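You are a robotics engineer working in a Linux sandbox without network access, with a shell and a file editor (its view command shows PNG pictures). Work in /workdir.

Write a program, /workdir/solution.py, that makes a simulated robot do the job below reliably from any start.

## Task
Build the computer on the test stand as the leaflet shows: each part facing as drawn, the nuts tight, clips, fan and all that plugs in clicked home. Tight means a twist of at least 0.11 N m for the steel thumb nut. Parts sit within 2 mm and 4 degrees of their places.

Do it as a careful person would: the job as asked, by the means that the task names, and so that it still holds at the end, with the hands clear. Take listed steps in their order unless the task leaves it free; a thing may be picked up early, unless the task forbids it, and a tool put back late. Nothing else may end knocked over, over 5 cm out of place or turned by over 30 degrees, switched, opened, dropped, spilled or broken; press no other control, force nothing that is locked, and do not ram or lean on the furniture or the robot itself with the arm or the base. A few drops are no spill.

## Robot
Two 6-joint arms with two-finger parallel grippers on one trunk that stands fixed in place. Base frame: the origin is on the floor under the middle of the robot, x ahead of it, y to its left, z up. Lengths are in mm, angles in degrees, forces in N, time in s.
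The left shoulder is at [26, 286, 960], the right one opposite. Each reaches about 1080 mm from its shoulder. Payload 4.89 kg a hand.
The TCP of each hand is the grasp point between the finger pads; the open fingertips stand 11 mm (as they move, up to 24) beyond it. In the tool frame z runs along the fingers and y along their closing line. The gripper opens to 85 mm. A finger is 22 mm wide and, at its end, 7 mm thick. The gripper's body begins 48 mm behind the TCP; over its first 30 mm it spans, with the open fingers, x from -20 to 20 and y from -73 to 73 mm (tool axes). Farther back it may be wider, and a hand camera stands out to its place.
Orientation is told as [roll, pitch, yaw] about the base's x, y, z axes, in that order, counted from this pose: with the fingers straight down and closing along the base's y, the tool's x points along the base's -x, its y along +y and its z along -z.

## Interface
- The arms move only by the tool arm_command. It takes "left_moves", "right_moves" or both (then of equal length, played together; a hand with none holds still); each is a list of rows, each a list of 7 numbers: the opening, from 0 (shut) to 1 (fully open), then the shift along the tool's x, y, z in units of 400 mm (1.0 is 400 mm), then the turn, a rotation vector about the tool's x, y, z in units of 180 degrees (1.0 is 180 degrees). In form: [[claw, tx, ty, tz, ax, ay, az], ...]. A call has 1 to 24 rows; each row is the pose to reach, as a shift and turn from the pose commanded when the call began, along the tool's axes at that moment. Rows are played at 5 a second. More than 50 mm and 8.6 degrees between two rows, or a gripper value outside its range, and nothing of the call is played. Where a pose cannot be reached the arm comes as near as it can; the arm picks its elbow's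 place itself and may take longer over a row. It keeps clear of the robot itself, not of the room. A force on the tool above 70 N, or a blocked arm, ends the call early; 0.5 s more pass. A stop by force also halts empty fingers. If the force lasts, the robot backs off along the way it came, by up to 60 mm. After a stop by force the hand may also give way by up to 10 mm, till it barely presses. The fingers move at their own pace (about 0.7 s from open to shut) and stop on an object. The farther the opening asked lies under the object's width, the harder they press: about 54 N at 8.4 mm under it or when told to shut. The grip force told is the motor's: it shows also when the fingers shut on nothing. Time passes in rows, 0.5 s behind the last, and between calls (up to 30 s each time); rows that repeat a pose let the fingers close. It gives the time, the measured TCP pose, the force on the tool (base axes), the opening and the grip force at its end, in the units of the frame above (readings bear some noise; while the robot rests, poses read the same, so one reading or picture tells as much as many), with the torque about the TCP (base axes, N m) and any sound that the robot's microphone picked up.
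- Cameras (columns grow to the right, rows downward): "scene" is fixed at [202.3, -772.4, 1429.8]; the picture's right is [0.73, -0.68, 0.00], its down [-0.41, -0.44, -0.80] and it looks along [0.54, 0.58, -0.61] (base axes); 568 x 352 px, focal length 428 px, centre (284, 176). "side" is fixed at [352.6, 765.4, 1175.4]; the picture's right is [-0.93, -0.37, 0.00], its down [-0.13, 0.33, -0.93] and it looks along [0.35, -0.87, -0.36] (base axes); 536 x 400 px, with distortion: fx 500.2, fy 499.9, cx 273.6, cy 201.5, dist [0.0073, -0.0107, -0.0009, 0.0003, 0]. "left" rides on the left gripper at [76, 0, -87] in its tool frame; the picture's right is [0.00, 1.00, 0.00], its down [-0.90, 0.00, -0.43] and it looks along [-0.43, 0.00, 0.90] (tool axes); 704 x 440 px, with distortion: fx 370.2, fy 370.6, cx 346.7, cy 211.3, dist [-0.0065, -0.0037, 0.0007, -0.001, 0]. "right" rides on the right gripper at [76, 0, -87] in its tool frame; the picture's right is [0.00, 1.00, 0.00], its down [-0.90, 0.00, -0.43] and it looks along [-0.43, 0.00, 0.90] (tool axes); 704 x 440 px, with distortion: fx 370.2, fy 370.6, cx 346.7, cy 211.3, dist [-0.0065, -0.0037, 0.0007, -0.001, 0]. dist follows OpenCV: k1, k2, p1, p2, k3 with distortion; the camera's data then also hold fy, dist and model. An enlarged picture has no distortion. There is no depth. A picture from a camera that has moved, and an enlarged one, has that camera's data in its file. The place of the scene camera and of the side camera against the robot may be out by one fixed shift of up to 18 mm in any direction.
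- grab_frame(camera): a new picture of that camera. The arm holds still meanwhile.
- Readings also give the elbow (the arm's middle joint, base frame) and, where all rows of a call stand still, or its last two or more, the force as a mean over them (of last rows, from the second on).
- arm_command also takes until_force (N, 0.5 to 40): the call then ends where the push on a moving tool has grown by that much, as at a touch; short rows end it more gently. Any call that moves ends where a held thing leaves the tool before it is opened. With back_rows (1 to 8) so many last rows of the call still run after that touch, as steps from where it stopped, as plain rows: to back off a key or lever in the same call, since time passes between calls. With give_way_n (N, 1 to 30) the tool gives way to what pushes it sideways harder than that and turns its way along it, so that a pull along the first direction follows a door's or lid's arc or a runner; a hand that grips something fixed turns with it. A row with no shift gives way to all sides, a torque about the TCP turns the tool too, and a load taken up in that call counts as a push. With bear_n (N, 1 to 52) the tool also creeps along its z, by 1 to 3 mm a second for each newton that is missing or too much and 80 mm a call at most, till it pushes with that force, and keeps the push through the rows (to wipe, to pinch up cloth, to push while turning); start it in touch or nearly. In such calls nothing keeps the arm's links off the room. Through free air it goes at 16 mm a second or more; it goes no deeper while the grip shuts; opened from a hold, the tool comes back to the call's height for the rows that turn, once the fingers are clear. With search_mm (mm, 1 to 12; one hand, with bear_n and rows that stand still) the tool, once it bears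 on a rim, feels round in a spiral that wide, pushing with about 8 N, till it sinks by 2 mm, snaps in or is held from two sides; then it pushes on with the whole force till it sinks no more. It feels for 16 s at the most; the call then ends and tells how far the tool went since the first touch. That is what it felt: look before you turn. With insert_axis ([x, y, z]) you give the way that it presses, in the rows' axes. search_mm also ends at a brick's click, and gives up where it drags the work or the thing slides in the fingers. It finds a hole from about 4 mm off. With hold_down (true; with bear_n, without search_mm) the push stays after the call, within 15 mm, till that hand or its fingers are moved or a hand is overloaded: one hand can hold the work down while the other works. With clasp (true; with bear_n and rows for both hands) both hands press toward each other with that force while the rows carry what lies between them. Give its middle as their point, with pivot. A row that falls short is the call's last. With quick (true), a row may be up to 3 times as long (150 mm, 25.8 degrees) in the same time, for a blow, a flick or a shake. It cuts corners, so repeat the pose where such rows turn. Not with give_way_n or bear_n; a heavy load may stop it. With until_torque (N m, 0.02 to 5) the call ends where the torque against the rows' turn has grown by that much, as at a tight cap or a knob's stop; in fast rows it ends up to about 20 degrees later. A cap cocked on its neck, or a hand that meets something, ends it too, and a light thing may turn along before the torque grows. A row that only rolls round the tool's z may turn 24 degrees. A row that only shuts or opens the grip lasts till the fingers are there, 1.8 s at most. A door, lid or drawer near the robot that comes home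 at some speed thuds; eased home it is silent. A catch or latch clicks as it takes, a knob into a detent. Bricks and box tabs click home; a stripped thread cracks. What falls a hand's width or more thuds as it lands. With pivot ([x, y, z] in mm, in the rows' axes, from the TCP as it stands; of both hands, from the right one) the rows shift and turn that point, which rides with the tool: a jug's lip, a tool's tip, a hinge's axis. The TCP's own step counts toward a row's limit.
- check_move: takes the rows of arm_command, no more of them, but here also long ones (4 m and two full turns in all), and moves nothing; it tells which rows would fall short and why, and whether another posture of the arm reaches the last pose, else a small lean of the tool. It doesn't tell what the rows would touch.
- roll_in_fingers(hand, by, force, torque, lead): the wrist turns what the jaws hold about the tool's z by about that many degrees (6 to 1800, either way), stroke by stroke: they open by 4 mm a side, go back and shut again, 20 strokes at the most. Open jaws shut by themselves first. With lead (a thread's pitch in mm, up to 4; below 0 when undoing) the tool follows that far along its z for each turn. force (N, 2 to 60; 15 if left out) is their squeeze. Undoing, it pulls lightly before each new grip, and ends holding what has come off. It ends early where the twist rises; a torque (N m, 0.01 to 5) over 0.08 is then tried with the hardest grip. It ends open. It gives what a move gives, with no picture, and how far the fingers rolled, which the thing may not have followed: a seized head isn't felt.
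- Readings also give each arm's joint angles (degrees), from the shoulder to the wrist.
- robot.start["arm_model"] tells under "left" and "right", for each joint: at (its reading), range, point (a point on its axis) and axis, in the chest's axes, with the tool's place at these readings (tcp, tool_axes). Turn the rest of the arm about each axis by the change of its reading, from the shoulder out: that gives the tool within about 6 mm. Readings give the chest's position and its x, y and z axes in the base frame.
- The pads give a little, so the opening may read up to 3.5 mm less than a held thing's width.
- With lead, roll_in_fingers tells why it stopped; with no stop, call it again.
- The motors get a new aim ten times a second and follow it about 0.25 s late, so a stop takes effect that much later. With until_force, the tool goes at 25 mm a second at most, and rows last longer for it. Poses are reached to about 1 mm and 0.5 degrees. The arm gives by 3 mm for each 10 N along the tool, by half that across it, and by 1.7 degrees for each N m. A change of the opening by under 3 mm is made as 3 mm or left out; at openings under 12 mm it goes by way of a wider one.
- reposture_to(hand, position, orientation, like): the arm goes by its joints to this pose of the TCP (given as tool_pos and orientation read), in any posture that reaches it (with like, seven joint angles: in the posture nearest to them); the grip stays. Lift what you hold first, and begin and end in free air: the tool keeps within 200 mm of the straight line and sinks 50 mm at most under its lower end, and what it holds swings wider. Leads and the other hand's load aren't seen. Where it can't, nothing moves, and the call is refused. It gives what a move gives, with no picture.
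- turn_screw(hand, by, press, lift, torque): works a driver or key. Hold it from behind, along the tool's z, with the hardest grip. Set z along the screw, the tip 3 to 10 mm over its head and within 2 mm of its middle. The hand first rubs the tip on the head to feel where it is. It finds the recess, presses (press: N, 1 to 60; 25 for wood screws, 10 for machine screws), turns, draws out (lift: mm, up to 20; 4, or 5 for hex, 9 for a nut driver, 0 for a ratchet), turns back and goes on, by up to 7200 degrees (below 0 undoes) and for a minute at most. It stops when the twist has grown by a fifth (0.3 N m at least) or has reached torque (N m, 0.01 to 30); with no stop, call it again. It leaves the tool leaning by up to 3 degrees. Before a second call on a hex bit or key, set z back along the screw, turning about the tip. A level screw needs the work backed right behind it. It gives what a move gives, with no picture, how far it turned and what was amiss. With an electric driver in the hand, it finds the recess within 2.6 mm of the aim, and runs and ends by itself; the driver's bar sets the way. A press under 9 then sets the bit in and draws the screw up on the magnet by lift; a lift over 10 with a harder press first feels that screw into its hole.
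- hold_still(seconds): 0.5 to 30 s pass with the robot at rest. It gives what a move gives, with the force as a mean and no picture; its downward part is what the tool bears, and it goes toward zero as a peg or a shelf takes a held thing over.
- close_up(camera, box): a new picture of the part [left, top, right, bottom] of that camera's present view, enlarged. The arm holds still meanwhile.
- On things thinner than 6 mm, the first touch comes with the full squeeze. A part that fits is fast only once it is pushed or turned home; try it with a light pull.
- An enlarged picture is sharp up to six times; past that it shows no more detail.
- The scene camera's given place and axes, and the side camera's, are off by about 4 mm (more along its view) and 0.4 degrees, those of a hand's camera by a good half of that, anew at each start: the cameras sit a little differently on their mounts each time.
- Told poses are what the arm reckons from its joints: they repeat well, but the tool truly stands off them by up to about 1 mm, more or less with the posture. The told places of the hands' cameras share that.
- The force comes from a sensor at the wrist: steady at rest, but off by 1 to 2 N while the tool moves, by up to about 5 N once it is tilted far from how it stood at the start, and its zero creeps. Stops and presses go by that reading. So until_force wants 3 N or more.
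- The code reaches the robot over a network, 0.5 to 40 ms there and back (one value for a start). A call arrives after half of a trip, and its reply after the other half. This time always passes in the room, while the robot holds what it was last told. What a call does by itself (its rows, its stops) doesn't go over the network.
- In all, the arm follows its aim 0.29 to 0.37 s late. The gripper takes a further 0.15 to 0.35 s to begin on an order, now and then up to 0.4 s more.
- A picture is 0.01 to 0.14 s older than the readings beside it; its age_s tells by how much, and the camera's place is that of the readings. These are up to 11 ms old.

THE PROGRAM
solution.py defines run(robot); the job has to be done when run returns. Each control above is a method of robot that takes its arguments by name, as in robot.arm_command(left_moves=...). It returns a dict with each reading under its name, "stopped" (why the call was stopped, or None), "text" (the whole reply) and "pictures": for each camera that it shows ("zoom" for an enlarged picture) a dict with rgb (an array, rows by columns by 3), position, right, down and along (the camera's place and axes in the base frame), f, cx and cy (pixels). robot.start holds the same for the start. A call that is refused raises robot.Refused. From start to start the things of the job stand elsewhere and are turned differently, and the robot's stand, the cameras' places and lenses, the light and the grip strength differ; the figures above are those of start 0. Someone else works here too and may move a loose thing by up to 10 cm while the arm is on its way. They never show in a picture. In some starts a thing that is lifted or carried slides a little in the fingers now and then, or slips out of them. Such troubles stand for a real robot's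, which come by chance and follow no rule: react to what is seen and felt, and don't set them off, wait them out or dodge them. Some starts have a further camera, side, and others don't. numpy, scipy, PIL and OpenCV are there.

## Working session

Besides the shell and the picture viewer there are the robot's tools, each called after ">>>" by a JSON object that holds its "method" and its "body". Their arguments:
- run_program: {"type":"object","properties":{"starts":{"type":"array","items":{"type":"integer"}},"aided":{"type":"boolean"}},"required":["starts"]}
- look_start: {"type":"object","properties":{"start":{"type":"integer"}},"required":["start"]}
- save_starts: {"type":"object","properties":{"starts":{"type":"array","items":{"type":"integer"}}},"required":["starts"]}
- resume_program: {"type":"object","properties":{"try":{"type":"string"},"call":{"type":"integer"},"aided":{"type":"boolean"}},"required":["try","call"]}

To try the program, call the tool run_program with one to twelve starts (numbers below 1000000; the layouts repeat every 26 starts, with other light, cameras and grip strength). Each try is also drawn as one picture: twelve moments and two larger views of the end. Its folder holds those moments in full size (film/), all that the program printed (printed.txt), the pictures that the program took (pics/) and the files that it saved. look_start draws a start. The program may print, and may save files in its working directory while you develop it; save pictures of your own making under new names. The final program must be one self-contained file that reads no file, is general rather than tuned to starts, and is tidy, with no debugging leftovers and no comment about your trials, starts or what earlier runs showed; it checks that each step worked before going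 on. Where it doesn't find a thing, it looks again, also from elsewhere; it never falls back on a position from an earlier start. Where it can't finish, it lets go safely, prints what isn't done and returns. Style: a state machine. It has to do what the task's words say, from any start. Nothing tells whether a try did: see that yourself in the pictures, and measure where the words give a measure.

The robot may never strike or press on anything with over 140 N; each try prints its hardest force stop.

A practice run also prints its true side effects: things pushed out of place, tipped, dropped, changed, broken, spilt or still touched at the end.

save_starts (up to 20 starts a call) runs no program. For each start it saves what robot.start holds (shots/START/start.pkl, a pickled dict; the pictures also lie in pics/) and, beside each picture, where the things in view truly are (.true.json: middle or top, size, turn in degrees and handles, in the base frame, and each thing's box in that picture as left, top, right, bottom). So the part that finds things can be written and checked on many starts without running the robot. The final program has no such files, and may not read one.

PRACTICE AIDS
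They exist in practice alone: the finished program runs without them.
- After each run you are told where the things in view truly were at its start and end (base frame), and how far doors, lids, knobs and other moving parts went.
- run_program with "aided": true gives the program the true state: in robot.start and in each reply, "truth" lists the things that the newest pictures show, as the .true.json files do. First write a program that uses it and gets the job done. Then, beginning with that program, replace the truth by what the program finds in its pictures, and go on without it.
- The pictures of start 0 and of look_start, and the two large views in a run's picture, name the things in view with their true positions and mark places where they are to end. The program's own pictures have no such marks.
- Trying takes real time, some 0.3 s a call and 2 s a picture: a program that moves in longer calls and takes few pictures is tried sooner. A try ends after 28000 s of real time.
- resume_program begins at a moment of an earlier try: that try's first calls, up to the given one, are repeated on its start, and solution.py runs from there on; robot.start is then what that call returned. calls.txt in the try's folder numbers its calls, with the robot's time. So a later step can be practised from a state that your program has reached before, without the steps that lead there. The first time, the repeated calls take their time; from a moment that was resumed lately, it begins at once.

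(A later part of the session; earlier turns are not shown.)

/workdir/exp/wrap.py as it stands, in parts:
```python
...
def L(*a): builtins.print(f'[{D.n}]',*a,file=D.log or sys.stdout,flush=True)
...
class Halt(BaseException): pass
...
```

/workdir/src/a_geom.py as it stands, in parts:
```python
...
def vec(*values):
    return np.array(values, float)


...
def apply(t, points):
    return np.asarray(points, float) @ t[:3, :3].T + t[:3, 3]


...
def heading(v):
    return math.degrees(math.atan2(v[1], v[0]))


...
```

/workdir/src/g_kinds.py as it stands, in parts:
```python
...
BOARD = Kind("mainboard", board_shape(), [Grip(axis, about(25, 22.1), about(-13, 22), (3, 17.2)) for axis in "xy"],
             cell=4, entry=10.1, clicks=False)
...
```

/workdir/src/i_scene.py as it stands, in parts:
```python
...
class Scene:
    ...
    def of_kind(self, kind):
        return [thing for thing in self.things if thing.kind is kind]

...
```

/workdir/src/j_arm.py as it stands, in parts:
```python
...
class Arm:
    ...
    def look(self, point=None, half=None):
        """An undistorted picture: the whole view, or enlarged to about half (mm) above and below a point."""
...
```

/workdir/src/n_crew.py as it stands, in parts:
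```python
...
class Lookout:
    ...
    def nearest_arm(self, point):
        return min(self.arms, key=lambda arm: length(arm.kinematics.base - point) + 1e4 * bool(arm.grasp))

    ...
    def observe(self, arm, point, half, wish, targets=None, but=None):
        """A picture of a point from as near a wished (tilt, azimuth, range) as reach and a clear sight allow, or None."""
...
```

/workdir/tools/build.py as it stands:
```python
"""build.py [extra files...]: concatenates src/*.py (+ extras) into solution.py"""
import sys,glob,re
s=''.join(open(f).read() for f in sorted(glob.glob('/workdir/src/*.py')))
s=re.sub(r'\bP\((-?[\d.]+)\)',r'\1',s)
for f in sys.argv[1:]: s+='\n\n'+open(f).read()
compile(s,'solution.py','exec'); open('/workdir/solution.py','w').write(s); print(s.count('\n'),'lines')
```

View /workdir/v/seats.png

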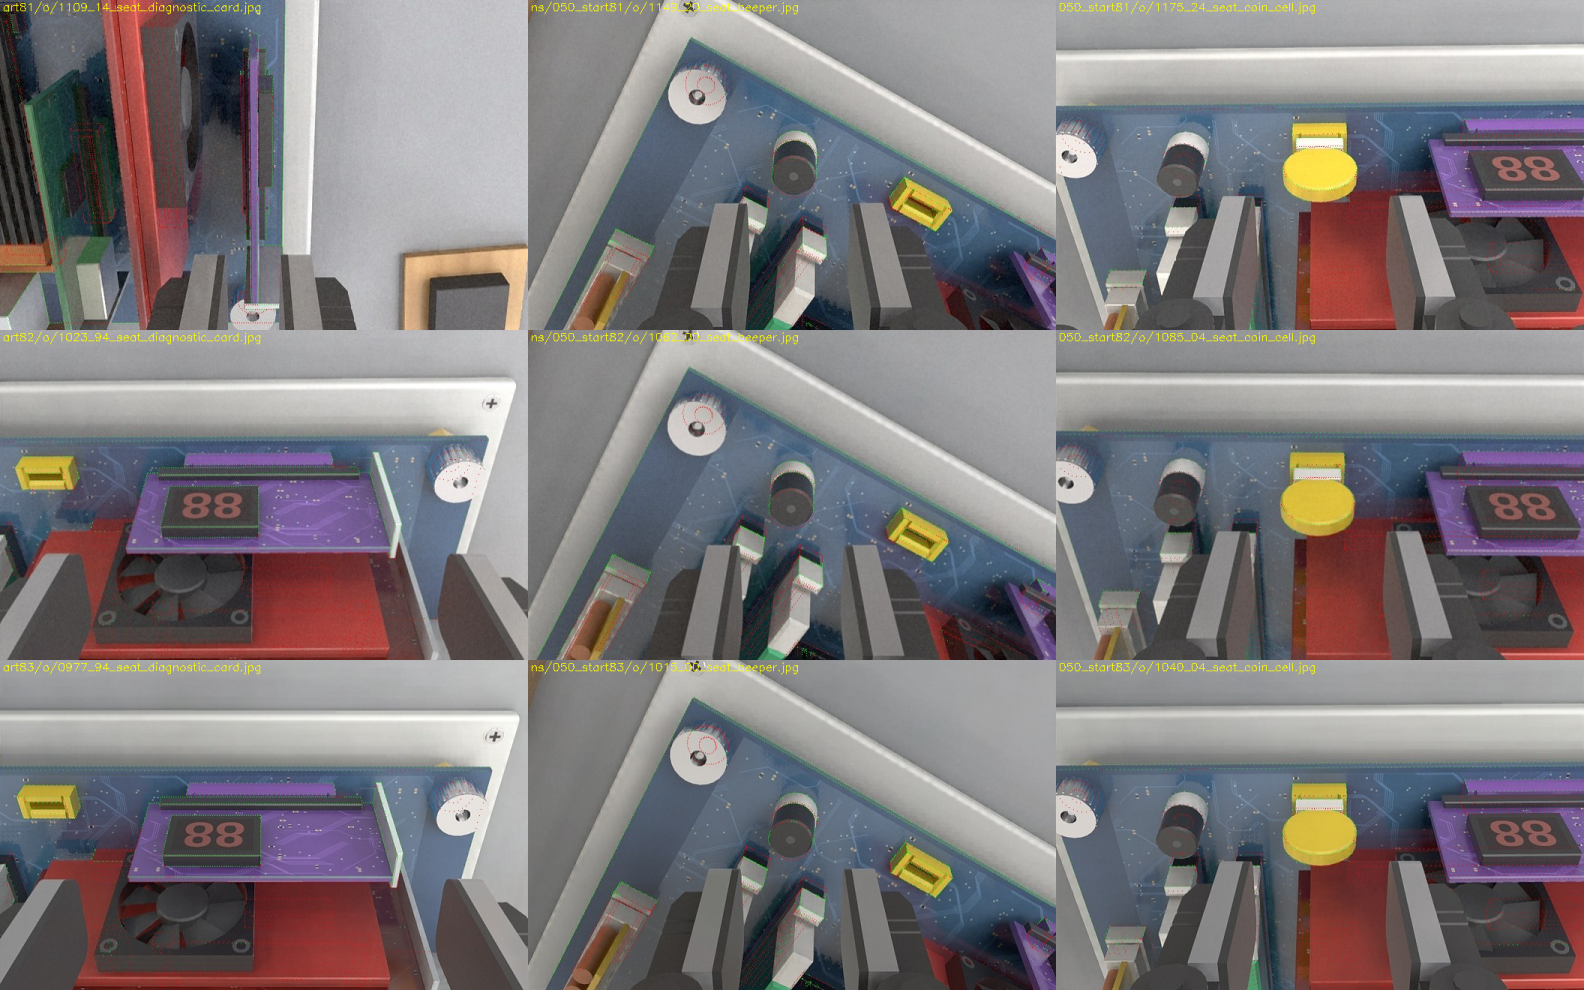

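```bash
cd /workdir; cat src/a_geom.py | head -60; cat src/g_kinds.py
```

```text
import enum
import functools
import itertools
import math
import re

import cv2
import numpy as np
from scipy import ndimage
from scipy.spatial import ConvexHull
from scipy.spatial.transform import Rotation

# ----------------------------------------------------------------------------
# Geometry.  Poses are 4x4 matrices; lengths are in mm and angles in degrees.
# ----------------------------------------------------------------------------

EX, EY, EZ = np.eye(3)
FINGERS_DOWN = np.diag([-1.0, 1.0, -1.0])


def vec(*values):
    return np.array(values, float)


def length(v):
    return np.sqrt(np.einsum("...k,...k", v, v))


def unit(v):
    return v / np.maximum(length(v), 1e-12)[..., None]


def dot(a, b):
    return np.einsum("...k,...k", a, b)[..., None]


def rot_from_vector(v):
    """Rotation matrix of a rotation vector given in degrees."""
    return cv2.Rodrigues(np.radians(np.asarray(v, float)))[0]


def rot_vector(rotation):
    """Rotation vector, in degrees, of a rotation matrix."""
    return Rotation.from_matrix(rotation[:3, :3]).as_rotvec(degrees=True)


def rot(axis, angle):
    return rot_from_vector(unit(axis) * angle)


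def pose(position=(0, 0, 0), rotation=np.eye(3)):
    """A pose, or an array of them for arrays of positions or rotations."""
    t = np.zeros(np.broadcast_shapes(np.shape(position)[:-1], np.shape(rotation)[:-2]) + (4, 4))
    t[..., :3, :3], t[..., :3, 3], t[..., 3, 3] = rotation, position, 1
    return t


def inverse(t):
    return pose(-t[:3, :3].T @ t[:3, 3], t[:3, :3].T)



# ----------------------------------------------------------------------------
# Kinds of things: how they lie, how they can be held, and where they go.
# ----------------------------------------------------------------------------

ROUND = 12
BITES = np.array([2.2, 3.2, 4.5, 5.8, 7.2, 8.6, 10.5, 13.0, 16.0, 20.0, 25.0])
SIDE_STEPS = np.array([-34.0, -26, -19, -13, -8, -5, -2.5, 0, 2.5, 5, 8, 13, 19, 26, 34])


class Grasps:
    """Tool poses in a part's frame, each with the width held, a cost and the number of its group of likes.

    Exact grasps lay the pads flat on two faces, so that the part keeps its pose as they shut.
    """

    def __init__(self, tools, widths, costs, groups, exact=True):
        self.tools, self.widths, self.costs, self.groups, self.exact = tools, widths, costs, groups, exact

    @staticmethod
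    def single(tool, width):
        return Grasps(tool[None], vec(width), vec(0), np.zeros(1, int))

    @staticmethod
    def either_way(rows, exact=True):
        """From rows of (tool, width, cost, what makes it like others), with the hand either way round."""
        groups = {}
        rows = [(tool @ spin, width, cost, groups.setdefault((like, flip), len(groups)))
                for tool, width, cost, like in rows for flip, spin in enumerate(pose(rotation=yaws(2)))]
        return Grasps(*map(np.array, zip(*rows)), exact) if rows else None


def rough_grasps(shape, placed):
    """Pinches across a thing as it lies, with level pads that may stand askew to its sides; or None."""
    points, middle = apply(placed, shape.wire), apply(placed, shape.centre)
    low, high = points[:, 2].min(), points[:, 2].max()
    sides = [heading(axis) for axis in placed[:3, :3].T if abs(axis[2]) < 0.8]
    shifts = [shift for shift in (0, 5, -5, 11, -11, 18, -18, 28, -28, 40, -40) if abs(shift) < 0.8 * shape.radius]
    rows = []
    for side, skew, lean in itertools.product(sides, (0, 8, -8, 16, -16, 24, -24), range(-50, 51, 10)):
        axes = rot(EZ, side + skew + 90) @ rot(EY, lean) @ FINGERS_DOWN
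        for shift, height in itertools.product(shifts, {low + 1.2, max(low + 1.2, high - 7), max(low + 1.2, high - 14)}):
            tips = middle * (1, 1, 0) + shift * direction(side + skew + 90) + EZ * (height + 11 * abs(axes[2, 0]))
            local = (points - tips) @ axes
            maybe, surely = (local[(np.abs(local[:, 0]) < half) & (local[:, 2] < depth)] for half, depth in ((12, 3), (9, -2)))
            if len(surely) < 8:
                continue
            ends = surely[:, 1].min(), surely[:, 1].max()
            contacts = np.array([surely[np.abs(surely[:, 1] - end) < 0.8].mean(0) for end in ends])
            width, doubt = np.ptp(maybe[:, 1]), np.ptp(maybe[:, 1]) - np.ptp(ends)
            slant = length((contacts[1] - contacts[0]) * (1, 0, 1)) / max(np.ptp(ends), 1)
            lever = length((tips + axes @ contacts.mean(0) - middle)[:2])
            if 8 < width < 78 and doubt < 5 and slant < 0.45:
                tool = pose(tips + axes @ (0, maybe[:, 1].min() + width / 2, -fingertip_reach(width)), axes)
                cost = 8 + abs(skew) / 6 + doubt + 6 * slant + lever / 8 + 8 / -contacts[:, 2].max()
                rows.append((inverse(placed) @ tool, 2.0 * math.ceil(width / 2), cost, (side, skew, lean)))
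    return Grasps.either_way(rows, exact=False)


def nudges(shape, placed, on_top):
    """Shut fingertips ready to move a thing that lies over the origin along x: behind it to push, or on its top to drag."""
    points = apply(placed, shape.wire)
    rear, height = points[np.abs(points[:, 1]) < 17, 0].min(), points[:, 2].max()
    farthest = points[length(points[:, :2]).argmax()] * (1, 1, 0)
    rows = []
    for tilt, azimuth, roll in itertools.product((0, 12, 24, 34, 44), range(0, 360, 30), range(0, 180, 30)):
        axes = rot(direction(azimuth), tilt) @ rot(EZ, roll) @ FINGERS_DOWN
        (x_ahead, y_ahead, z_ahead), (x_aside, _, _), (x_up, y_up, z_up) = axes
        lowest_edge, raised = 6 * np.clip(3 * x_up, -1, 1), 11 * abs(x_up) + 9 * abs(y_up)
        overhang = height * max(z_ahead / z_up, 0)
        if on_top:
            corner = lowest_edge * axes[:, 0] + 6 * np.clip(3 * y_up, -1, 1) * axes[:, 1]
            choices = [((corner + share * farthest) * (1, 1, 0) + (height - 1 + raised) * EZ, 8 + tilt / 4 + 20 * abs(share))
                       for share in (0, 0.35, -0.35)]
        else:
            choices = [(vec(rear - 2.5 - 11 * abs(x_ahead) - 12 * abs(y_ahead) - overhang, lowest_edge * x_aside, 0.5 + raised),
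                        8 * (1 - abs(y_ahead)) + 12 * abs(x_up) + overhang / 2)]
        for tips, cost in choices * bool(tilt or not azimuth):
            rows.append((pose(tips - axes[:, 2] * fingertip_reach(0), axes), 0.0, cost, len(rows)))
    return Grasps.either_way(rows, exact=False)


class Grip:
    """Two opposite faces of a part: a box, and the axis along which the fingers close on it.

    spare is a span along z that the fingers leave free for the other hand.
    """

    def __init__(self, axis, xs, ys, zs, cost=0.0, spare=None):
        self.index, self.spans, self.cost = "xyz".index(axis), np.array([xs, ys, zs], float), cost
        self.spare = [(square(40), square(40), spare)] if spare else []
        self.width = float(np.ptp(self.spans[self.index]))

    def _face_points(self):
        marks = [np.linspace(low, high, 1 if k == self.index else max(2, int((high - low) / 1.5) + 1))
                 for k, (low, high) in enumerate(self.spans)]
        points = np.array(list(itertools.product(*marks)))
        points[:, self.index] = self.spans[self.index].mean()
        return points

    def placements(self, shape, heavy):
        """Ways to lay the pads on the faces, as rows of Grasps without the group's number."""
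        closing, middle, points = np.eye(3)[self.index], self.spans.mean(1), self._face_points()
        for angle in range(0, 360, 10):
            axes = frame_zy(rot(closing, angle) @ np.roll(closing, 1), closing)
            across, _, along = ((points - middle) @ axes).T
            for side in SIDE_STEPS:
                under = np.abs(across - side) < 9.5
                if not under.any():
                    continue
                tips = along[under].min() + BITES
                touch = under & (along < tips[:, None] - 0.3)
                share = touch / touch.sum(1, keepdims=True)
                contacts = share @ points
                spread = np.sqrt(np.maximum(share @ length(points) ** 2 - length(contacts) ** 2, 0.1))
                lever = length((contacts - shape.centre) * (1 - closing))
                costs = (self.cost + 12 / BITES + 10 / spread + ((share @ across - side) / 5) ** 2
                         + lever / (8 if heavy else 25) + 0.1 * np.maximum(tips - along[under].max() - 7, 0))
                for k in np.flatnonzero((costs < 14) & (tips < along[under].max() + 12)):
                    place = middle + axes @ (side, 0, tips[k] - fingertip_reach(self.width))
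                    yield pose(place, axes), costs[k], (angle, round(side / 9))

    def room(self, shape, tools):
        """Whether the hand at each tool pose touches the part nowhere but on the two faces."""
        spans = finger_spans(self.width + 5, self.width + 0.7) + body_spans(self.width + 0.7)[:3]
        return Boxes.at(spans, tools).gaps(Boxes.at(list(shape.hull) + self.spare, np.eye(4)), 0.1) > 0


class Kind:
    """What is known of a kind of thing.

    turns is its symmetry about z; ups are the sides that usually lie up, and other_ups those that may after a fall;
    cell is the grain, in mm, at which it is searched; faint makes up for edges that hardly show;
    entry is how deep it goes into its seat, and drop how far short of that the fingers may let it go.
    """

    def __init__(self, name, shape, grips=(), count=1, turns=1, ups=(EZ,), other_ups=(), cell=2, faint=1.0,
                 entry=6.0, clicks=True, drop=0.0):
        self.name, self.shape, self.grips, self.count, self.turns = name, shape, grips, count, turns
        self.ups, self.other_ups, self.cell, self.faint = ups, other_ups, cell, faint
        self.entry, self.clicks, self.drop = entry, clicks, drop
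        self.symmetries = pose(rotation=yaws(turns))

    def grasps(self):
        rows = []
        for number, grip in enumerate(self.grips):
            found = list(grip.placements(self.shape, heavy=self.shape.radius > 100))
            fitting = itertools.compress(found, grip.room(self.shape, np.array([tool for tool, _, _ in found])))
            rows += [(tool, grip.width, cost, (number, like)) for tool, cost, like in fitting]
        return Grasps.either_way(rows)

    def side_up(self, placed):
        """The direction, in its own frame, that is up once the thing has settled from a pose."""
        if self.turns == ROUND and abs(placed[2, 2]) < 0.7:
            return unit(placed[2, :3] * (1, 1, 0))
        sides = [like @ side for like in yaws(self.turns) for side in self.ups + self.other_ups + (-EZ,) * (self.turns == ROUND)]
        return max(sides, key=lambda side: placed[2, :3] @ side)

    def likelihood(self, placed):
        """Less than 1 for a side up that is rare."""
        if self is NUT:
            return 1.0 if abs(placed[2, 2]) > 0.6 else 0.6
        return 1.0 if self.turns == ROUND or max(placed[2, :3] @ up for up in self.ups) > 0.64 else 0.8

    def offset(self, placed, seat):
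        """How a pose stands off a seat: (sideways, height, turn)."""
        shift = placed[:3, 3] - seat[:3, 3]
        turns = angle_between(placed[:3, 2], seat[:3, 2]) if self.turns == ROUND else distance(placed @ self.symmetries, seat)[1]
        return length(shift[:2]), shift[2], np.min(turns)

    def equals(self, placed):
        """All poses that mean the same; a round thing is first rolled so that its y axis is level."""
        if self.turns == ROUND and abs(placed[2, 2]) < 0.97:
            placed = pose(placed[:3, 3], frame_zy(placed[:3, 2], np.cross(EZ, placed[:3, 2])))
        return placed @ self.symmetries


def card_kind(name, shape, plug, thickness_grips):
    ends, top = (shape.low[0], shape.high[0]), shape.high[2] - 0.2
    grips = thickness_grips + [Grip("z", square(plug), square(2), (0, top), 1.5)]
    if ends[1] - ends[0] < 78:
        grips.append(Grip("x", ends, square(2), (6.1, top), 0.5))
    return Kind(name, shape, grips, ups=(EY, EZ), other_ups=(-EY,))


BOARD = Kind("mainboard", board_shape(), [Grip(axis, about(25, 22.1), about(-13, 22), (3, 17.2)) for axis in "xy"],
             cell=4, entry=10.1, clicks=False)
NUT = Kind("thumb nut", nut_shape(), [Grip("y", square(3), square(16), (0, 10)), Grip("z", square(12), square(12), (0, 10), 4)],
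           count=4, turns=ROUND, other_ups=(EX,), cell=1, entry=7.7, clicks=False, drop=3.5)
PROCESSOR = Kind("processor", processor_shape(), [Grip("x", square(37.5), square(33), (0, 2.4)),
                                                  Grip("y", square(33), square(37.5), (0, 2.4)),
                                                  Grip("x", square(33.1), square(33), (1.7, 4.6), 3),
                                                  Grip("y", square(33), square(33.1), (1.7, 4.6), 3)],
                 other_ups=(-EZ,), faint=1.7, entry=3.5, clicks=False, drop=1.5)
STICK = Kind("storage stick", stick_shape(), [Grip("y", square(80), square(22.1), (0, 9.7)),
                                              Grip("x", square(80), square(22.1), (0, 6.9), 4)],
             other_ups=(-EZ, EY, -EY), entry=3.6)
COOLER = Kind("cooler", cooler_shape(), [Grip("y", square(58), square(58.1), (3, 32)),
                                         Grip("x", square(58.1), square(58), (6.7, 32), 0.5)],
              turns=2, other_ups=(-EZ, EY), entry=16.0, clicks=False)
CLIP = Kind("cooler clip", clip_shape(), [Grip("y", square(1), square(13), (0, 33)), Grip("z", square(8), square(8), (0, 34), 3)],
            count=2, turns=ROUND, ups=(EX,), other_ups=(EZ, -EZ), entry=12.9)
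FAN = Kind("fan", fan_shape(), [Grip("y", square(50), square(50.1), (0, 15))], turns=4, other_ups=(-EZ, EX), entry=4.1)
MEMORY = Kind("memory module", memory_shape(), [Grip("x", square(6.35), square(133), (5.9, 31)),
                                                Grip("z", square(2), square(133), (0, 31), 3)],
              count=2, other_ups=(EX, -EX), faint=1.5, entry=15.5)
POWER = Kind("power module", power_shape(), [Grip("y", (-4, 2), square(52.2), (6.1, 38)),
                                             Grip("x", (-3.1, 4.95), square(44), (15, 35)),
                                             Grip("z", (-3.1, -1.1), square(50), (0, 38), 2)],
             ups=(EX,), other_ups=(-EX, EZ))
NETWORK = card_kind("network card", network_shape(), 26, [Grip("y", (-33, 35), square(2), (33.6, 43.5)),
                                                          Grip("y", (-14, 35), (-2.6, 1), (10, 43.5), 1.5)])
GRAPHICS = card_kind("graphics card", graphics_shape(), 80, [Grip("y", (-55, 56), (-5.1, 1), (10, 53.2)),
                                                             Grip("y", (-13, 29), (-12, 1), (10, 51.6))])
DIAGNOSTIC = card_kind("diagnostic card", diagnostic_shape(), 40, [Grip("y", (-33, -1), square(2), (10, 39.5)),
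                                                                   Grip("y", (0, 26), (-5, 1), (17.7, 35.4))])
BEEPER = Kind("beeper", beeper_shape(), [Grip("y", square(1), square(12.5), (6.1, 17.4)),
                                         Grip("y", square(1), square(12.5), (6.1, 8.7), -4, spare=(10.5, 18)),
                                         Grip("y", square(1), square(12.5), (12.7, 17.4), -3, spare=(0, 12.7)),
                                         Grip("z", square(4), square(4), (0, 17.4), 3)],
              turns=ROUND, ups=(EX,), other_ups=(EZ, -EZ), cell=1)
CELL = Kind("coin cell", cell_shape(), [Grip("y", square(14), square(4.4), about(19.7, 14)),
                                        Grip("x", square(14.1), square(6.1), (5.7, 10.3)),
                                        Grip("x", square(20.8), square(4), about(19.7, 2.5))],
            turns=2, other_ups=(EY, unit(vec(1, 0, 0.25))), cell=1, faint=1.2)

STAND = Kind("test stand", stand_shape(), cell=4)
RACK = Kind("rack", rack_shape(), cell=4)
BLOCK = Kind("block", block_shape(), cell=4)
REST = Kind("board rest", rest_shape(), turns=2, cell=4)
PEDESTAL = Kind("pedestal", pedestal_shape(), turns=4)
LEAFLET = Kind("leaflet", leaflet_shape())

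FIXTURES = [RACK, BLOCK, REST]
PARTS = [BOARD, GRAPHICS, NETWORK, DIAGNOSTIC, COOLER, FAN, MEMORY, POWER, STICK, PROCESSOR, CLIP, CELL, BEEPER, NUT]
LEAFLET_BY_STAND = pose((-5, 122, 0), rot(EX, 59.6))

# The leaflet's steps, each with its seat: the mainboard's in the stand's frame, all others in the board's.
STEPS = [(kind, pose((*place, height))) for kind, places, height in (
    (BOARD, [(0, 0)], 18 + BOARD_THICKNESS), (NUT, BOARD_HOLES, 0.0), (PROCESSOR, [PROCESSOR_AT], 3.9), (STICK, [STICK_AT], 1.8),
    (COOLER, [PROCESSOR_AT], 8.95), (CLIP, STUDS_AT, 15.05), (FAN, [PROCESSOR_AT], 41.0), (MEMORY, MEMORY_AT, 0.6),
    (POWER, [POWER_AT], 0.6), (NETWORK, [NETWORK_AT], 0.6), (GRAPHICS, [GRAPHICS_AT], 0.6), (DIAGNOSTIC, [DIAGNOSTIC_AT], 0.6),
    (BEEPER, [BEEPER_AT], 0.6), (CELL, [CELL_AT], 0.8)) for place in places]
```

```bash
cd /workdir; cat src/j_arm.py src/k_travel.py src/l_calib.py
```

```text
# ----------------------------------------------------------------------------
# One arm with its hand and camera.
# ----------------------------------------------------------------------------

FULL_OPENING = 85.0
JOINT_MARGIN = 3.0
ROWS_A_CALL = 24
APPROACH = 40.0


class Trouble(Exception):
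    """A step did not work; the state machine looks again and tries anew."""


def camera_pose(picture):
    axes = np.column_stack([picture["right"], picture["down"], picture["along"]])
    return pose(picture["position"], Rotation.from_matrix(axes).as_matrix())


class Grasp:
    """How a hand holds a thing: the thing's pose in the tool's frame, and the width between the pads."""

    def __init__(self, thing, hold, width, exact=True):
        self.thing, self.hold, self.width, self.exact = thing, hold, width, exact


class Arm:
    """Keeps the commanded pose (aim), the last readings, the camera's calibration and the hand's grasp."""

    def __init__(self, robot, name):
        start = robot.start
        self.robot, self.name = robot, name
        self.kinematics = Kinematics(start["arm_model"][name], pose(start["chest position"], np.array(start["chest axes"]).T))
        self._read(start)
        self.aim, self.asked = self.pose, min(self.opening, FULL_OPENING)
        picture = start["pictures"][name]
        self.told_mount = self.mount = inverse(self.pose) @ camera_pose(picture)
        self.focal, self.centre = picture["f"], vec(picture["cx"], picture["cy"])
        self.size = vec(*picture["rgb"].shape[1::-1])
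        self.gain = np.ones(3, np.float32)
        self.grasp = None
        self.snaps = 0

    def _read(self, reply):
        angles = Rotation.from_euler("xyz", reply[self.name + "_orientation"], degrees=True)
        self.pose = pose(reply[self.name + "_tool_pos"], angles.as_matrix() @ FINGERS_DOWN)
        self.force = vec(*reply[self.name + "_ft_force"])
        self.opening = reply[self.name + "_opening"]

    @property
    def posture(self):
        return self.kinematics.solve(self.aim)

    @property
    def held_pose(self):
        return self.pose @ self.grasp.hold

    def reaches(self, tools):
        return self.kinematics.ease(tools) >= JOINT_MARGIN

    def boxes(self, postures, opening, grasp=None):
        """Boxes round arm, hand and what a grasp holds, tagged by posture."""
        postures = np.reshape(postures, (-1, 6))
        tools = self.kinematics.forward(postures)
        groups = [link_boxes(self.kinematics, postures), Boxes.at(finger_spans(opening) + body_spans(opening), tools)]
        return Boxes.joined(groups + ([Boxes.at(grasp.thing.kind.shape.hull, tools @ grasp.hold)] if grasp else []))

    def fingers(self):
        """The fingers as they stand, as bodies that may hide things."""
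        return [(pad_shape(self.opening), self.pose), (finger_shape(self.opening), self.pose)]

    def hand(self):
        """The same with knuckles and palm, as the other camera sees them."""
        return self.fingers() + [(Shape([box(*spans, FINGER_GREY) for spans in body_spans(self.opening)[:3]]), self.pose)]

    def play(self, poses, openings=None, **options):
        """Go through poses, one a row, with one opening for all or one for each.  Gives the reason of a stop."""
        openings = np.clip(np.broadcast_to(self.asked if openings is None else openings, len(poses)), 0, FULL_OPENING)
        for first in range(0, len(poses), ROWS_A_CALL):
            piece = slice(first, first + ROWS_A_CALL)
            steps = inverse(self.aim) @ np.array(poses[piece])
            turns = Rotation.from_matrix(steps[:, :3, :3]).as_rotvec(degrees=True)
            rows = np.column_stack([openings[piece] / FULL_OPENING, steps[:, :3, 3] / 400, turns / 180])
            reply = self.robot.arm_command(**{self.name + "_moves": rows.tolist()}, **options)
            self._read(reply)
            self.asked = float(openings[piece][-1])
            self.snaps += "snap" in reply["text"] or "click" in reply["text"]
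            if reply["stopped"]:
                self.aim = self._aim_at_stop(reply["stopped"], [self.aim, *poses[piece]])
                return reply["stopped"]
            last = poses[piece][-1]
            self.aim = pose(last[:3, 3], rot_from_vector(rot_vector(last)))
        return None

    def _aim_at_stop(self, reason, poses):
        """The commanded pose after a stop: the measured one, or as far along the row's line as the tool got."""
        row = re.search(r"row (\d+).*row's line", reason)
        for end in range(int(row[1]) if row else 0, 0, -1):
            way = poses[end][:3, 3] - poses[end - 1][:3, 3]
            if length(way) > 0.1:
                aim = shifted(poses[end], unit(way) * ((self.pose[:3, 3] - poses[end][:3, 3]) @ unit(way)))
                return aim if max(distance(aim, self.pose)) < 1 else self.pose
        return self.pose

    def follow(self, poses, openings=None):
        """Go through poses where nothing should stop the arm."""
        stop = self.play(poses, openings)
        if stop:
            raise Trouble(f"the {self.name} arm was stopped: {stop}")

    def arrive(self, poses, openings=None):
        """Go through poses in free air and come to rest at the last."""
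        openings = np.broadcast_to(self.asked if openings is None else openings, len(poses))
        self.follow(list(poses) + [poses[-1]] * 2, np.r_[openings, openings[-1], openings[-1]])
        shift, turn = distance(self.pose, self.aim)
        if shift > 0.75 or turn > 0.45:
            self.aim = self.pose
        if shift > 16 or turn > 6:
            raise Trouble(f"the {self.name} arm fell short")

    def go(self, goal, step=15.0, opening=None):
        """Go straight to a pose."""
        self.arrive(line_of_poses(self.aim, goal, step, 6), opening)

    def settle(self, goal):
        """Go straight to a pose, as exactly as the arm's steps allow."""
        for _ in range(3):
            self.go(goal, 10)
            if self.aim is not self.pose:
                return
        if max(distance(self.pose, goal)) > 4:
            raise Trouble(f"the {self.name} arm does not settle")

    def feel(self, goal, force, step=4.0):
        """Go straight toward a pose until the push has grown by a force.  Tells whether it touched."""
        return self.play(line_of_poses(self.aim, goal, step, 2) + [goal], until_force=force) is not None

    def set_opening(self, opening):
        self.follow([self.aim] * 4, opening)

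    def grips(self, width, exact=True):
        """Whether the fingers stand as they would on a thing of that width; one that lay askew may have turned."""
        return (width if exact else 0.7 * width) - 5 < self.opening < width + 2.5

    def let_go(self, opening):
        """Open the fingers and draw them back."""
        if self.grasp:
            thing = self.grasp.thing
            thing.pose, thing.held, thing.exact, self.grasp = self.held_pose, False, False, None
        self.set_opening(opening)
        self.draw_back(-self.aim[:3, 2], APPROACH)

    def draw_back(self, way, most):
        """Go along a direction by up to so many mm, as far as the arm reaches."""
        steps = shifted(self.aim, way * np.arange(1.0, most + 1)[:, None])
        reached = np.logical_and.accumulate(self.kinematics.ease(steps) > 1)
        if reached.any():
            goal = steps[reached][-1]
            first = blend(self.aim, goal, 0.1)
            self.follow([first] + line_of_poses(first, goal, 8, 6) + [goal] * 2)

    def bearing(self, tool, point, force):
        """The aim with which the arm, giving at wrist and shoulder, stays at a pose while it bears on a point with a force."""
        along, shoulder = tool[:3, 2], self.kinematics.base
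        at_wrist, at_shoulder = (np.cross(point - pivot, force) / 1000 for pivot in (tool[:3, 3], shoulder))
        aim = pose(tool[:3, 3] + 0.145 * (force + along * (force @ along)), rot_from_vector(1.7 * at_wrist) @ tool[:3, :3])
        return turned(aim, unit(at_shoulder), 0.023 * length(at_shoulder), shoulder + 90 * EZ)

    def look(self, point=None, half=None):
        """An undistorted picture: the whole view, or enlarged to about half (mm) above and below a point."""
        low, extent = vec(0, 0), self.size
        if half is not None:
            local = apply(inverse(self.pose @ self.mount), point)
            depth = max(local[2], 30.0)
            extent = self.size * float(np.clip(2 * self.focal * half / depth / self.size[1], 1 / 6, 1))
            low = np.clip(self.centre + self.focal * local[:2] / depth - extent / 2, 0, self.size - extent)
        corners = [int(round(v)) for v in (*low, *(low + extent))]
        picture = self.robot.close_up(camera=self.name, box=corners)["pictures"]["zoom"]
        self.pose = camera_pose(picture) @ inverse(self.told_mount)
        view = View(picture["rgb"], picture["f"], (picture["cx"], picture["cy"]), self.pose @ self.mount, self.gain)
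        view.tool, view.blockers = self.pose, self.fingers()
        return view


# ----------------------------------------------------------------------------
# Travel through free air.
# ----------------------------------------------------------------------------

TRAVEL_GAP = 12.0
CRUISE_HEIGHT = 62.0
HOME_SWING = -20.0

# Routes to try: the height over the cruise's, how far the hand backs off at either end, and whether it goes by its home.
ROUTES = ([(height, (0, 0), False) for height in (0, 18, 36, 60, 100)]
          + [(height, retreats, False) for height in (18, 100) for retreats in ((0, 70), (70, 0), (70, 70), (150, 0), (0, 150))]
          + [(height, retreats, by_home) for by_home in (False, True) for height in (160, 250, 60) for retreats in ((0, 0), (70, 70))])


def home_posture(swing=HOME_SWING):
    """Drawn back and high, with the camera on the bench; swing turns the arm inward."""
    return vec(swing, -20, 100, 92, 90, 0)


def postures_between(kinematics, start, goal, step=40.0):
    """Postures from start (left out) to goal, so close together that each is one row."""
    count = max(1, math.ceil(np.abs(goal - start).max() / 12))
    while True:
        postures = np.linspace(start, goal, count + 1)
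        tools = kinematics.forward(postures)
        shifts, turns = distance(tools[:-1], tools[1:])
        excess = max(shifts.max() / step, turns.max() / 8)
        if excess <= 1:
            return postures[1:]
        count = math.ceil(count * excess)


def climb(arm, tool, retreat, height):
    """Postures from a tool pose back along the fingers, then upward and as near the shoulder as reach demands; or None."""
    back = unit((arm.kinematics.base - tool[:3, 3]) * (1, 1, 0))
    first = backed(tool, np.linspace(0, retreat, math.ceil(retreat / 25) + 1)[:, None])
    height = max(height - (first[-1, 2, 3] - tool[2, 3]), 0)
    shares = np.linspace(0, 1, math.ceil(height / 25) + 1)[1:, None]
    for pull in (0, 0.2, 0.5, 1.0):
        postures = arm.kinematics.solve(np.concatenate([first, shifted(first[-1], height * (shares * EZ + shares ** 2 * pull * back))]))
        if np.all(arm.kinematics.margin(postures[1:]) > 1):
            return postures
    return None


def find_route(arm, goal, opening, obstacles, level):
    """The lowest clear route to a tool pose, as rows of tool poses, or None.

    But for short hops the hand first rises over all that may lie unseen on the bench.
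    """
    kinematics, tools = arm.kinematics, np.array([arm.aim, goal])
    ends = kinematics.solve(tools)
    if np.isnan(ends).any() or kinematics.margin(ends[1]) < 1:
        return None
    boxes = arm.boxes(ends, opening, arm.grasp)
    end_gaps = boxes.gaps(obstacles, TRAVEL_GAP)
    if end_gaps[1] < 0.3:
        return None
    lowest = np.array([(boxes.centres - boxes.extents)[boxes.tags == k, 2].min() for k in (0, 1)]) - level
    shift, turn = distance(*tools)
    home = home_posture(ends[:, 0].mean()) + vec(0, 12, 0, 0, 0, ends[:, 5].mean())
    tried = set()
    for cruise, retreats, by_home in [(-np.inf, (0, 0), False)] * int(shift < 70 and turn < 20) + ROUTES:
        heights = np.maximum(CRUISE_HEIGHT + cruise - lowest, 0)
        if (*heights, retreats, by_home) in tried:
            continue
        tried.add((*heights, retreats, by_home))
        up, down = (climb(arm, *end) for end in zip(tools, retreats, heights))
        if up is None or down is None:
            continue
        stops = [up[-1]] + [home] * by_home + [down[-1]]
        across = [postures_between(kinematics, a, b) for a, b in zip(stops, stops[1:])]
        path = np.vstack([up, up[-1:], *across, down[::-1]])
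        fine = np.vstack([path, (path[1:] + path[:-1]) / 2])
        rows = kinematics.forward(fine)
        needed = np.min([gap - 1 + 0.2 * np.maximum(distance(rows, tool)[0] - 50, 0) for gap, tool in zip(end_gaps, tools)], axis=0)
        shifts, turns = distance(rows[:len(path) - 1], rows[1:len(path)])
        if shifts.max() < 49 and turns.max() < 8.5 and np.all(
                arm.boxes(fine, opening, arm.grasp).gaps(obstacles, TRAVEL_GAP) >= np.minimum(needed, TRAVEL_GAP)):
            return list(rows[1:len(path)])
    return None


def sight_lines(eye, points):
    """Thin boxes from an eye to just short of each point, tagged by point."""
    spans = np.asarray(points) - eye
    halves = np.column_stack([np.full((len(spans), 2), 0.5), length(spans) / 2 - 3])
    return Boxes(eye + unit(spans) * halves[:, 2:], frame_zy(spans, vec(0.6, 0.8, 0)), halves, np.arange(len(spans)))


def eye_at(point, tilt, azimuth, range_mm):
    return point + range_mm * (EZ * math.cos(math.radians(tilt)) + direction(azimuth) * math.sin(math.radians(tilt)))


def viewpoints(arm, eye, point):
    """Tool poses with the camera at an eye and a point just above its fingers in the picture, the handiest first."""
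    cameras = pose(eye, frame_zy(point - eye, direction(np.arange(0, 360, 15)) + 1e-3 * EZ) @ rot(EX, -7))
    tools = cameras @ inverse(arm.mount)
    postures = arm.kinematics.solve(tools)
    costs = (0.3 * np.abs(postures - arm.posture).max(1) + np.abs(postures[:, 4] - 90) + 0.2 * np.abs(postures[:, 5])
             + angle_between(tools[:, :3, 2], -EZ))
    usable = np.flatnonzero(arm.kinematics.margin(postures) >= JOINT_MARGIN)
    return tools[usable[np.argsort(costs[usable])]]


# ----------------------------------------------------------------------------
# Calibrating a hand's camera.
# ----------------------------------------------------------------------------

def calibrate(arm, pad_views, stand_views, stand, reaches):
    """Find the camera's true mount from pictures of the own finger pads and of the stand.  Gives the stand's pose."""
    shape = stand_shape()
    loose = np.r_[[4.0] * 3, [0.5] * 3, [20.0] * 3, 0.05, 0.05, 5.0]
    for reach in reaches:
        terms = []
        for view in pad_views + stand_views:
            view.camera = view.tool @ arm.mount
            if view in stand_views:
                samples = EdgeSamples(shape, stand, view, reach)
            else:
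                bare = View(view.rgb, view.focal, view.centre, view.camera, view.gain)
                samples = EdgeSamples(*view.blockers[0], bare, reach / 2, view.blockers[1:])
            if samples.count > 3:
                of_camera = -samples.jacobian(view.position) @ np.kron(np.eye(2), view.camera[:3, :3])
                terms.append((samples, np.hstack([of_camera, samples.jacobian(stand[:3, 3]) * (view in stand_views)])))
        so_far = inverse(arm.told_mount) @ arm.mount
        lean = rot_vector(rot_between(EZ, stand[:3, 2]))
        bias = -np.r_[so_far[:3, 3], rot_vector(so_far), 0, 0, 0, lean] / loose ** 2
        change, _ = anneal(terms, np.diag(loose ** -2.0), bias, 0.6 * reach)
        arm.mount = arm.mount @ pose(change[:3], rot_from_vector(change[3:6]))
        stand = moved(stand, change[6:], stand[:3, 3])
    for view in pad_views + stand_views:
        view.camera = view.tool @ arm.mount
    return stand
```

```bash
cd /workdir; ls start0/pics
```

```text
000_left.json
000_left.png
000_right.json
000_right.png
000_scene.json
000_scene.png
000_side.json
000_side.png
```

```bash
cd /workdir; ls v | grep -i -E 'leaf' ; ls pics | head; ls runs | head -12; grep -n -A16 'def fan_shape' src/d_models.py; grep -n -A10 'def cell_shape' src/d_models.py
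```

```text
003_start0
004_start0
005_start0
006_start0
006_start3
007_start0
007_start1
007_start2
007_start3
008_start1
009_start21
010_start0
133:def fan_shape():
134-    return Shape([box(square(50.1), square(50.1), (0, 15), BLACK),
135-                  cylinder("z", (-0.03, 15.03), (0, 0), 46, (85, 85, 82)),
136-                  cylinder("z", decal(15.03), (0, 0), 19, WHITE)])
137-
138-
139-def memory_shape():
140-    return Shape([box(square(1.9), square(133.4), (0, 5.9), GOLD),
141-                  box(square(6.35), (-54, 66.7), (5.9, 31), MEMORY_GREEN),
142-                  box(square(6.35), (-66.7, -54), (5.9, 31), WHITE)])
143-
144-
145-def power_shape():
146-    return Shape([box(square(6.7), square(50.1), (0, 6.1), WHITE), box(square(10.6), square(52.2), (6.1, 14.1), WHITE),
147-                  box((-3.1, -1.1), square(52.1), (14.1, 38), CARD_GOLD),
148-                  box(decal(-3.1), square(44.4), (17.7, 34.1), WHITE)]
149-                 + [cylinder("z", (14.1, 35), (2, y), 5.9, COPPER if y < 0 else BLACK, sides=16)
175:def cell_shape():
176-    plug, block = (square(10), square(2), (0, 5.7)), (square(14.1), square(6.1), (5.7, 10.3))
177-    disc = [(square(width), square(4.4), about(19.7, height)) for width, height in ((14.1, 20.8), (18.4, 15.3), (20.8, 9.8))]
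178-    return Shape([box(*plug, GOLD), box(*block, WHITE), cylinder("y", square(4.4), (0, 19.7), 20.8, YELLOW, sides=32)],
179-                 [plug, block] + disc)
180-
181-
182-def beeper_shape():
183-    return Shape([cylinder("z", (0, 1), (0, 0), 2.7, GOLD, 5, sides=16), cylinder("z", (1, 6.1), (0, 0), 5, GOLD, sides=16),
184-                  cylinder("z", (6.1, 17.4), (0, 0), 12.5, BLACK)])
185-
```

```bash
cd /workdir; ls runs/003_start0/pics | head -50; ls runs/004_start0/pics | head -60; ls v | head -40
```

```text
002_right.png
a.png
b.png
c.png
cal0.pkl
cal1.pkl
cal10.pkl
cal11.pkl
cal12.pkl
cal13.pkl
cal14.pkl
cal15.pkl
cal16.pkl
cal17.pkl
cal18.pkl
cal19.pkl
cal2.pkl
cal20.pkl
cal21.pkl
cal22.pkl
cal23.pkl
cal24.pkl
cal25.pkl
cal3.pkl
cal4.pkl
cal5.pkl
cal6.pkl
cal7.pkl
cal8.pkl
cal9.pkl
drops
drops0.pkl
drops1.pkl
drops2.pkl
map.png
scene0.pkl
scene1.pkl
scene10.pkl
scene11.pkl
scene12.pkl
scene13.pklls: cannot access 'runs/003_start0/pics': No such file or directory
```

```bash
cd /workdir; cat src/n_crew.py; grep -n -A6 'def leaflet_shape' src/d_models.py; ls runs/050_start81/ck | tail -2; tail -2 runs/050_start81/calls.txt
```

```text
# ----------------------------------------------------------------------------
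# Both arms in the scene: getting about and looking.
# ----------------------------------------------------------------------------

# Changes to a wished view's tilt, azimuth and range, the smallest first.
WISH_CHANGES = sorted(itertools.product((0, 14, -14, 27, 40), (0, 20, -20, 40, -40, 65, -65, 95, -95), (0, 70, 160, 300)),
                      key=lambda change: abs(change[0]) / 14 + abs(change[1]) / 30 + change[2] / 70)
SURVEY_PLACES = [(x, y) for k, x in enumerate(range(-450, 451, 150)) for y in (-175, -5, 165)[::1 - 2 * (k % 2)]
                 if y < 100 or abs(x) > 160]
SIGHT_RADIUS = 125.0
VIEW_GAP, VIEW_HEIGHT = 18.0, 48.0


def look_for_stand(arms, swings):
    """Draw both arms back and find the stand from high above.  Gives its rough pose, or None."""
    def swing(arm, angle):
        arm.arrive(arm.kinematics.forward(postures_between(arm.kinematics, arm.posture, home_posture(angle))), FULL_OPENING)

    views = []
    for arm in arms:
        swing(arm, HOME_SWING)
    for arm in arms:
        own = []
        for angle in swings:
            swing(arm, angle)
            own.append(arm.look())
        swing(arm, HOME_SWING)
        arm.gain[:] = 1.25 * bench_gain(own)
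        views += own
    return find_stand(views)


class Lookout:
    """Moves the arms through free air, one at a time, and finds things with their cameras."""

    def __init__(self, arms, scene):
        self.arms, self.scene, self.planner = arms, scene, Planner(scene, arms)
        self.other = self.planner.other

    def nearest_arm(self, point):
        return min(self.arms, key=lambda arm: length(arm.kinematics.base - point) + 1e4 * bool(arm.grasp))

    def _in_the_way(self, arm):
        other = self.other(arm)
        return Boxes.joined([self.scene.obstacles(), other.boxes(other.posture, other.opening, other.grasp)])

    def _fly(self, arm, goal, opening):
        rows = find_route(arm, goal, arm.opening if opening is None else opening, self._in_the_way(arm), self.scene.level)
        if rows:
            later = arm.asked if opening is None else opening
            arm.arrive(rows, np.where(np.arange(len(rows)) < len(rows) // 2, min(arm.asked, later), later))
        return bool(rows)

    def park(self, arm):
        """Send an empty hand home."""
        home = arm.kinematics.forward(home_posture())
        if not arm.grasp and distance(arm.aim, home)[0] > 20:
            self._fly(arm, home, FULL_OPENING)

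    def travel(self, arm, goal, opening=None):
        """Bring a hand to a pose, with the other arm out of its way."""
        self.park(self.other(arm))
        if not self._fly(arm, goal, opening):
            raise Trouble(f"there is no clear way for the {arm.name} arm")

    def observe(self, arm, point, half, wish, targets=None, but=None):
        """A picture of a point from as near a wished (tilt, azimuth, range) as reach and a clear sight allow, or None."""
        other = self.other(arm)
        self.park(other)
        eyes = [eye_at(point, *vec(*wish) + change) for change in WISH_CHANGES if wish[0] + change[0] < 72]
        screens = Boxes.joined([other.boxes(other.posture, other.opening)]
                               + [thing.boxes() for thing in self.scene.things if thing is not but and not thing.held])
        obstacles = Boxes.joined([self._in_the_way(arm), Boxes.at([(*BENCH_AREA, (0, VIEW_HEIGHT - VIEW_GAP))], self.scene.stand.pose)])

        @functools.cache
        def hidden(k):
            return np.mean(sight_lines(eyes[k], [point] if targets is None else targets).gaps(screens, 1) < 0)

        def roomy_viewpoints():
            for least, most in ((-1, 0.15), (0.15, 0.6), (0.6, 1)):
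                for k, eye in enumerate(eyes):
                    tools = viewpoints(arm, eye, point)[:8] if least < hidden(k) <= most else []
                    if len(tools):
                        yield from tools[arm.boxes(arm.kinematics.solve(tools), FULL_OPENING).gaps(obstacles, VIEW_GAP) >= VIEW_GAP][:2]

        for tool in itertools.islice(roomy_viewpoints(), 10):
            if self._fly(arm, tool, FULL_OPENING):
                return arm.look(point, half)
        return None

    def calibrate_cameras(self):
        """Find each camera's mount and colour balance, and with them the exact poses of stand and leaflet."""
        stand, found = self.scene.stand, []
        for arm in self.arms:
            self.park(self.other(arm))
            pad_views = []
            for opening in (70, 25):
                arm.set_opening(opening)
                pad_views.append(arm.look(apply(arm.pose, 5 * EZ), max(22, 0.42 * opening)))
            middle = stand.pose[:3, 3] + 10 * EZ
            toward = heading(arm.kinematics.base - middle)
            views = [self.observe(arm, middle, None, (32, toward + turn, 300), but=stand) for turn in (-65, 0, 65)]
            views = [view for view in views if view]
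            if not views:
                raise Trouble(f"the {arm.name} camera cannot get a view of the stand")
            arm.gain[:] = bench_gain(views, stand.pose)
            for view in views:
                view.gain = arm.gain
            rough = fit_shape(STAND.shape, stand.pose, views, 30, finest=4).pose
            found.append((calibrate(arm, pad_views, views, rough, (8, 5, 3, 2, 1.2, 0.8)), views))
        ranges = [np.mean([length(view.position - middle) for view in views]) for _, views in found]
        mean = blend(found[0][0], found[1][0], ranges[0] ** 4 / (ranges[0] ** 4 + ranges[1] ** 4))
        stand.pose = pose(mean[:3, 3], rot(EZ, heading(mean[:3, 0])))
        self.scene.fit_leaflet(found[0][1] + found[1][1])

    def sweep(self, places, tilt, turn, range_mm):
        """Pictures of places, from a side that is turned from the robot's, as sights for Scene.discover."""
        sights = []
        for place in sorted(places, key=lambda place: self.nearest_arm(place).name):
            arm = self.nearest_arm(place)
            view = self.observe(arm, place, None, (tilt, heading(arm.kinematics.base - place) + turn, range_mm), [place + 45 * EZ])
            if view:
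                sights.append((view, place, SIGHT_RADIUS * range_mm / 255))
        return sights

    def survey(self, tilt, turn, shift):
        """Sights of the whole bench."""
        return self.sweep(apply(self.scene.stand.pose, [(x + shift, y, 6) for x, y in SURVEY_PLACES]), tilt, turn, 255)

    def close_views(self, thing):
        """Two enlarged pictures of a thing; a lying clip is seen from one of its ends."""
        arm, shape = self.nearest_arm(thing.centre), thing.kind.shape
        toward = arm.kinematics.base - thing.centre
        tilt, azimuth, apart = 28, heading(toward), 55
        if thing.kind is CLIP and abs(thing.pose[2, 2]) < 0.7:
            tilt, azimuth, apart = 45, heading(thing.pose[:3, 2] * np.sign(thing.pose[:3, 2] @ toward)), 28
        corners = apply(thing.pose, shape.corners)
        targets = 0.8 * corners[np.argsort(corners[:, 2])[4:]] + 0.2 * thing.centre + 3 * EZ
        views = [self.observe(arm, thing.centre, shape.radius + 30, (tilt, azimuth + turn, 190 + 0.6 * shape.radius), targets, thing)
                 for turn in (-apart, apart)]
        return [view for view in views if view]

    def locate(self, thing, least):
        """Find a loose thing exactly, and those of its near neighbours that show well.  Tells whether it is there."""
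        views = self.close_views(thing)
        if not views or not self.scene.relocate(thing, views, least):
            return False
        for other in self.scene.near(thing.centre, thing.kind.shape.radius + 15, thing):
            if other.loose and not other.exact and other.boxes().gaps(thing.boxes(), 22)[0] < 22 and len(best_views(views, other.centre)) > 1:
                self.scene.relocate(other, views, 0.6)
        return True

    def register(self, view, base, point, held=()):
        """Correct a view's place by the stand or the board as it shows round a point.  Gives the correction."""
        radius = 75 if base.kind is BOARD else 200
        others = list(held) + [thing.body for thing in self.scene.near(point, radius, base) if thing.kind.grips]
        seen = fit_shape(base.kind.shape, base.pose, [view], 3, (base.pose, stiffness(1.5, 0.4)), others, (point, radius)).pose
        correction = base.pose @ inverse(seen)
        view.camera, view.blockers = correction @ view.camera, [(shape, correction @ placed) for shape, placed in view.blockers]
        return correction
206:def leaflet_shape():
207-    """The leaflet on its backing; its origin is the middle of its lower edge."""
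208-    return Shape([box(square(420), (0, 300), (-4, 0), WHITE)])
209-
210-
211-def fingertip_reach(opening):
212-    """How far the fingertips stand beyond the TCP."""
1159_carry.pkl
1175_choose.pkl
1175 2723.9 s close_up
1176 2729.1 s arm_command
```

```bash
cd /workdir; cat > exp/final_look.py <<'E'
crew=job.crew; sc=job.scene
def save(tag,v):
    if v: cv2.imwrite(f'look_{tag}.png',(255*np.clip((v.rgb*v.gain)[:,:,::-1]/255.,0,1)**0.8).astype(np.uint8))
    else: L('no view',tag)
leaf=sc.leaflet.pose
az=heading(leaf[:3,2])
for j,x in enumerate((-135,0,135)):
    arm=crew.nearest_arm(apply(leaf,vec(x,150,0)))
    v=crew.observe(arm,apply(leaf,vec(x,150,0)),None,(58,az,330),but=sc.leaflet); save(f'leaf{j}',v)
    for i,y in enumerate((235,150,60)):
        save(f'leaf{j}_{i}',arm.look(apply(leaf,vec(x,y,0)),52))
b=sc.of_kind(BOARD)[0]
for j,(t,a) in enumerate(((10,0),(40,-50),(40,50))):
    arm=crew.nearest_arm(b.centre)
    save(f'board{j}',crew.observe(arm,b.centre,110,(t,az+a,300),but=b))
raise Halt()
E
cat > cfg.py <<'E'
stop_step=99
resume='050_start81/ck/1175_choose.pkl'
exp='final_look.py'
E
python tools/build.py exp/wrap.py
```

```text
3492 lines
```

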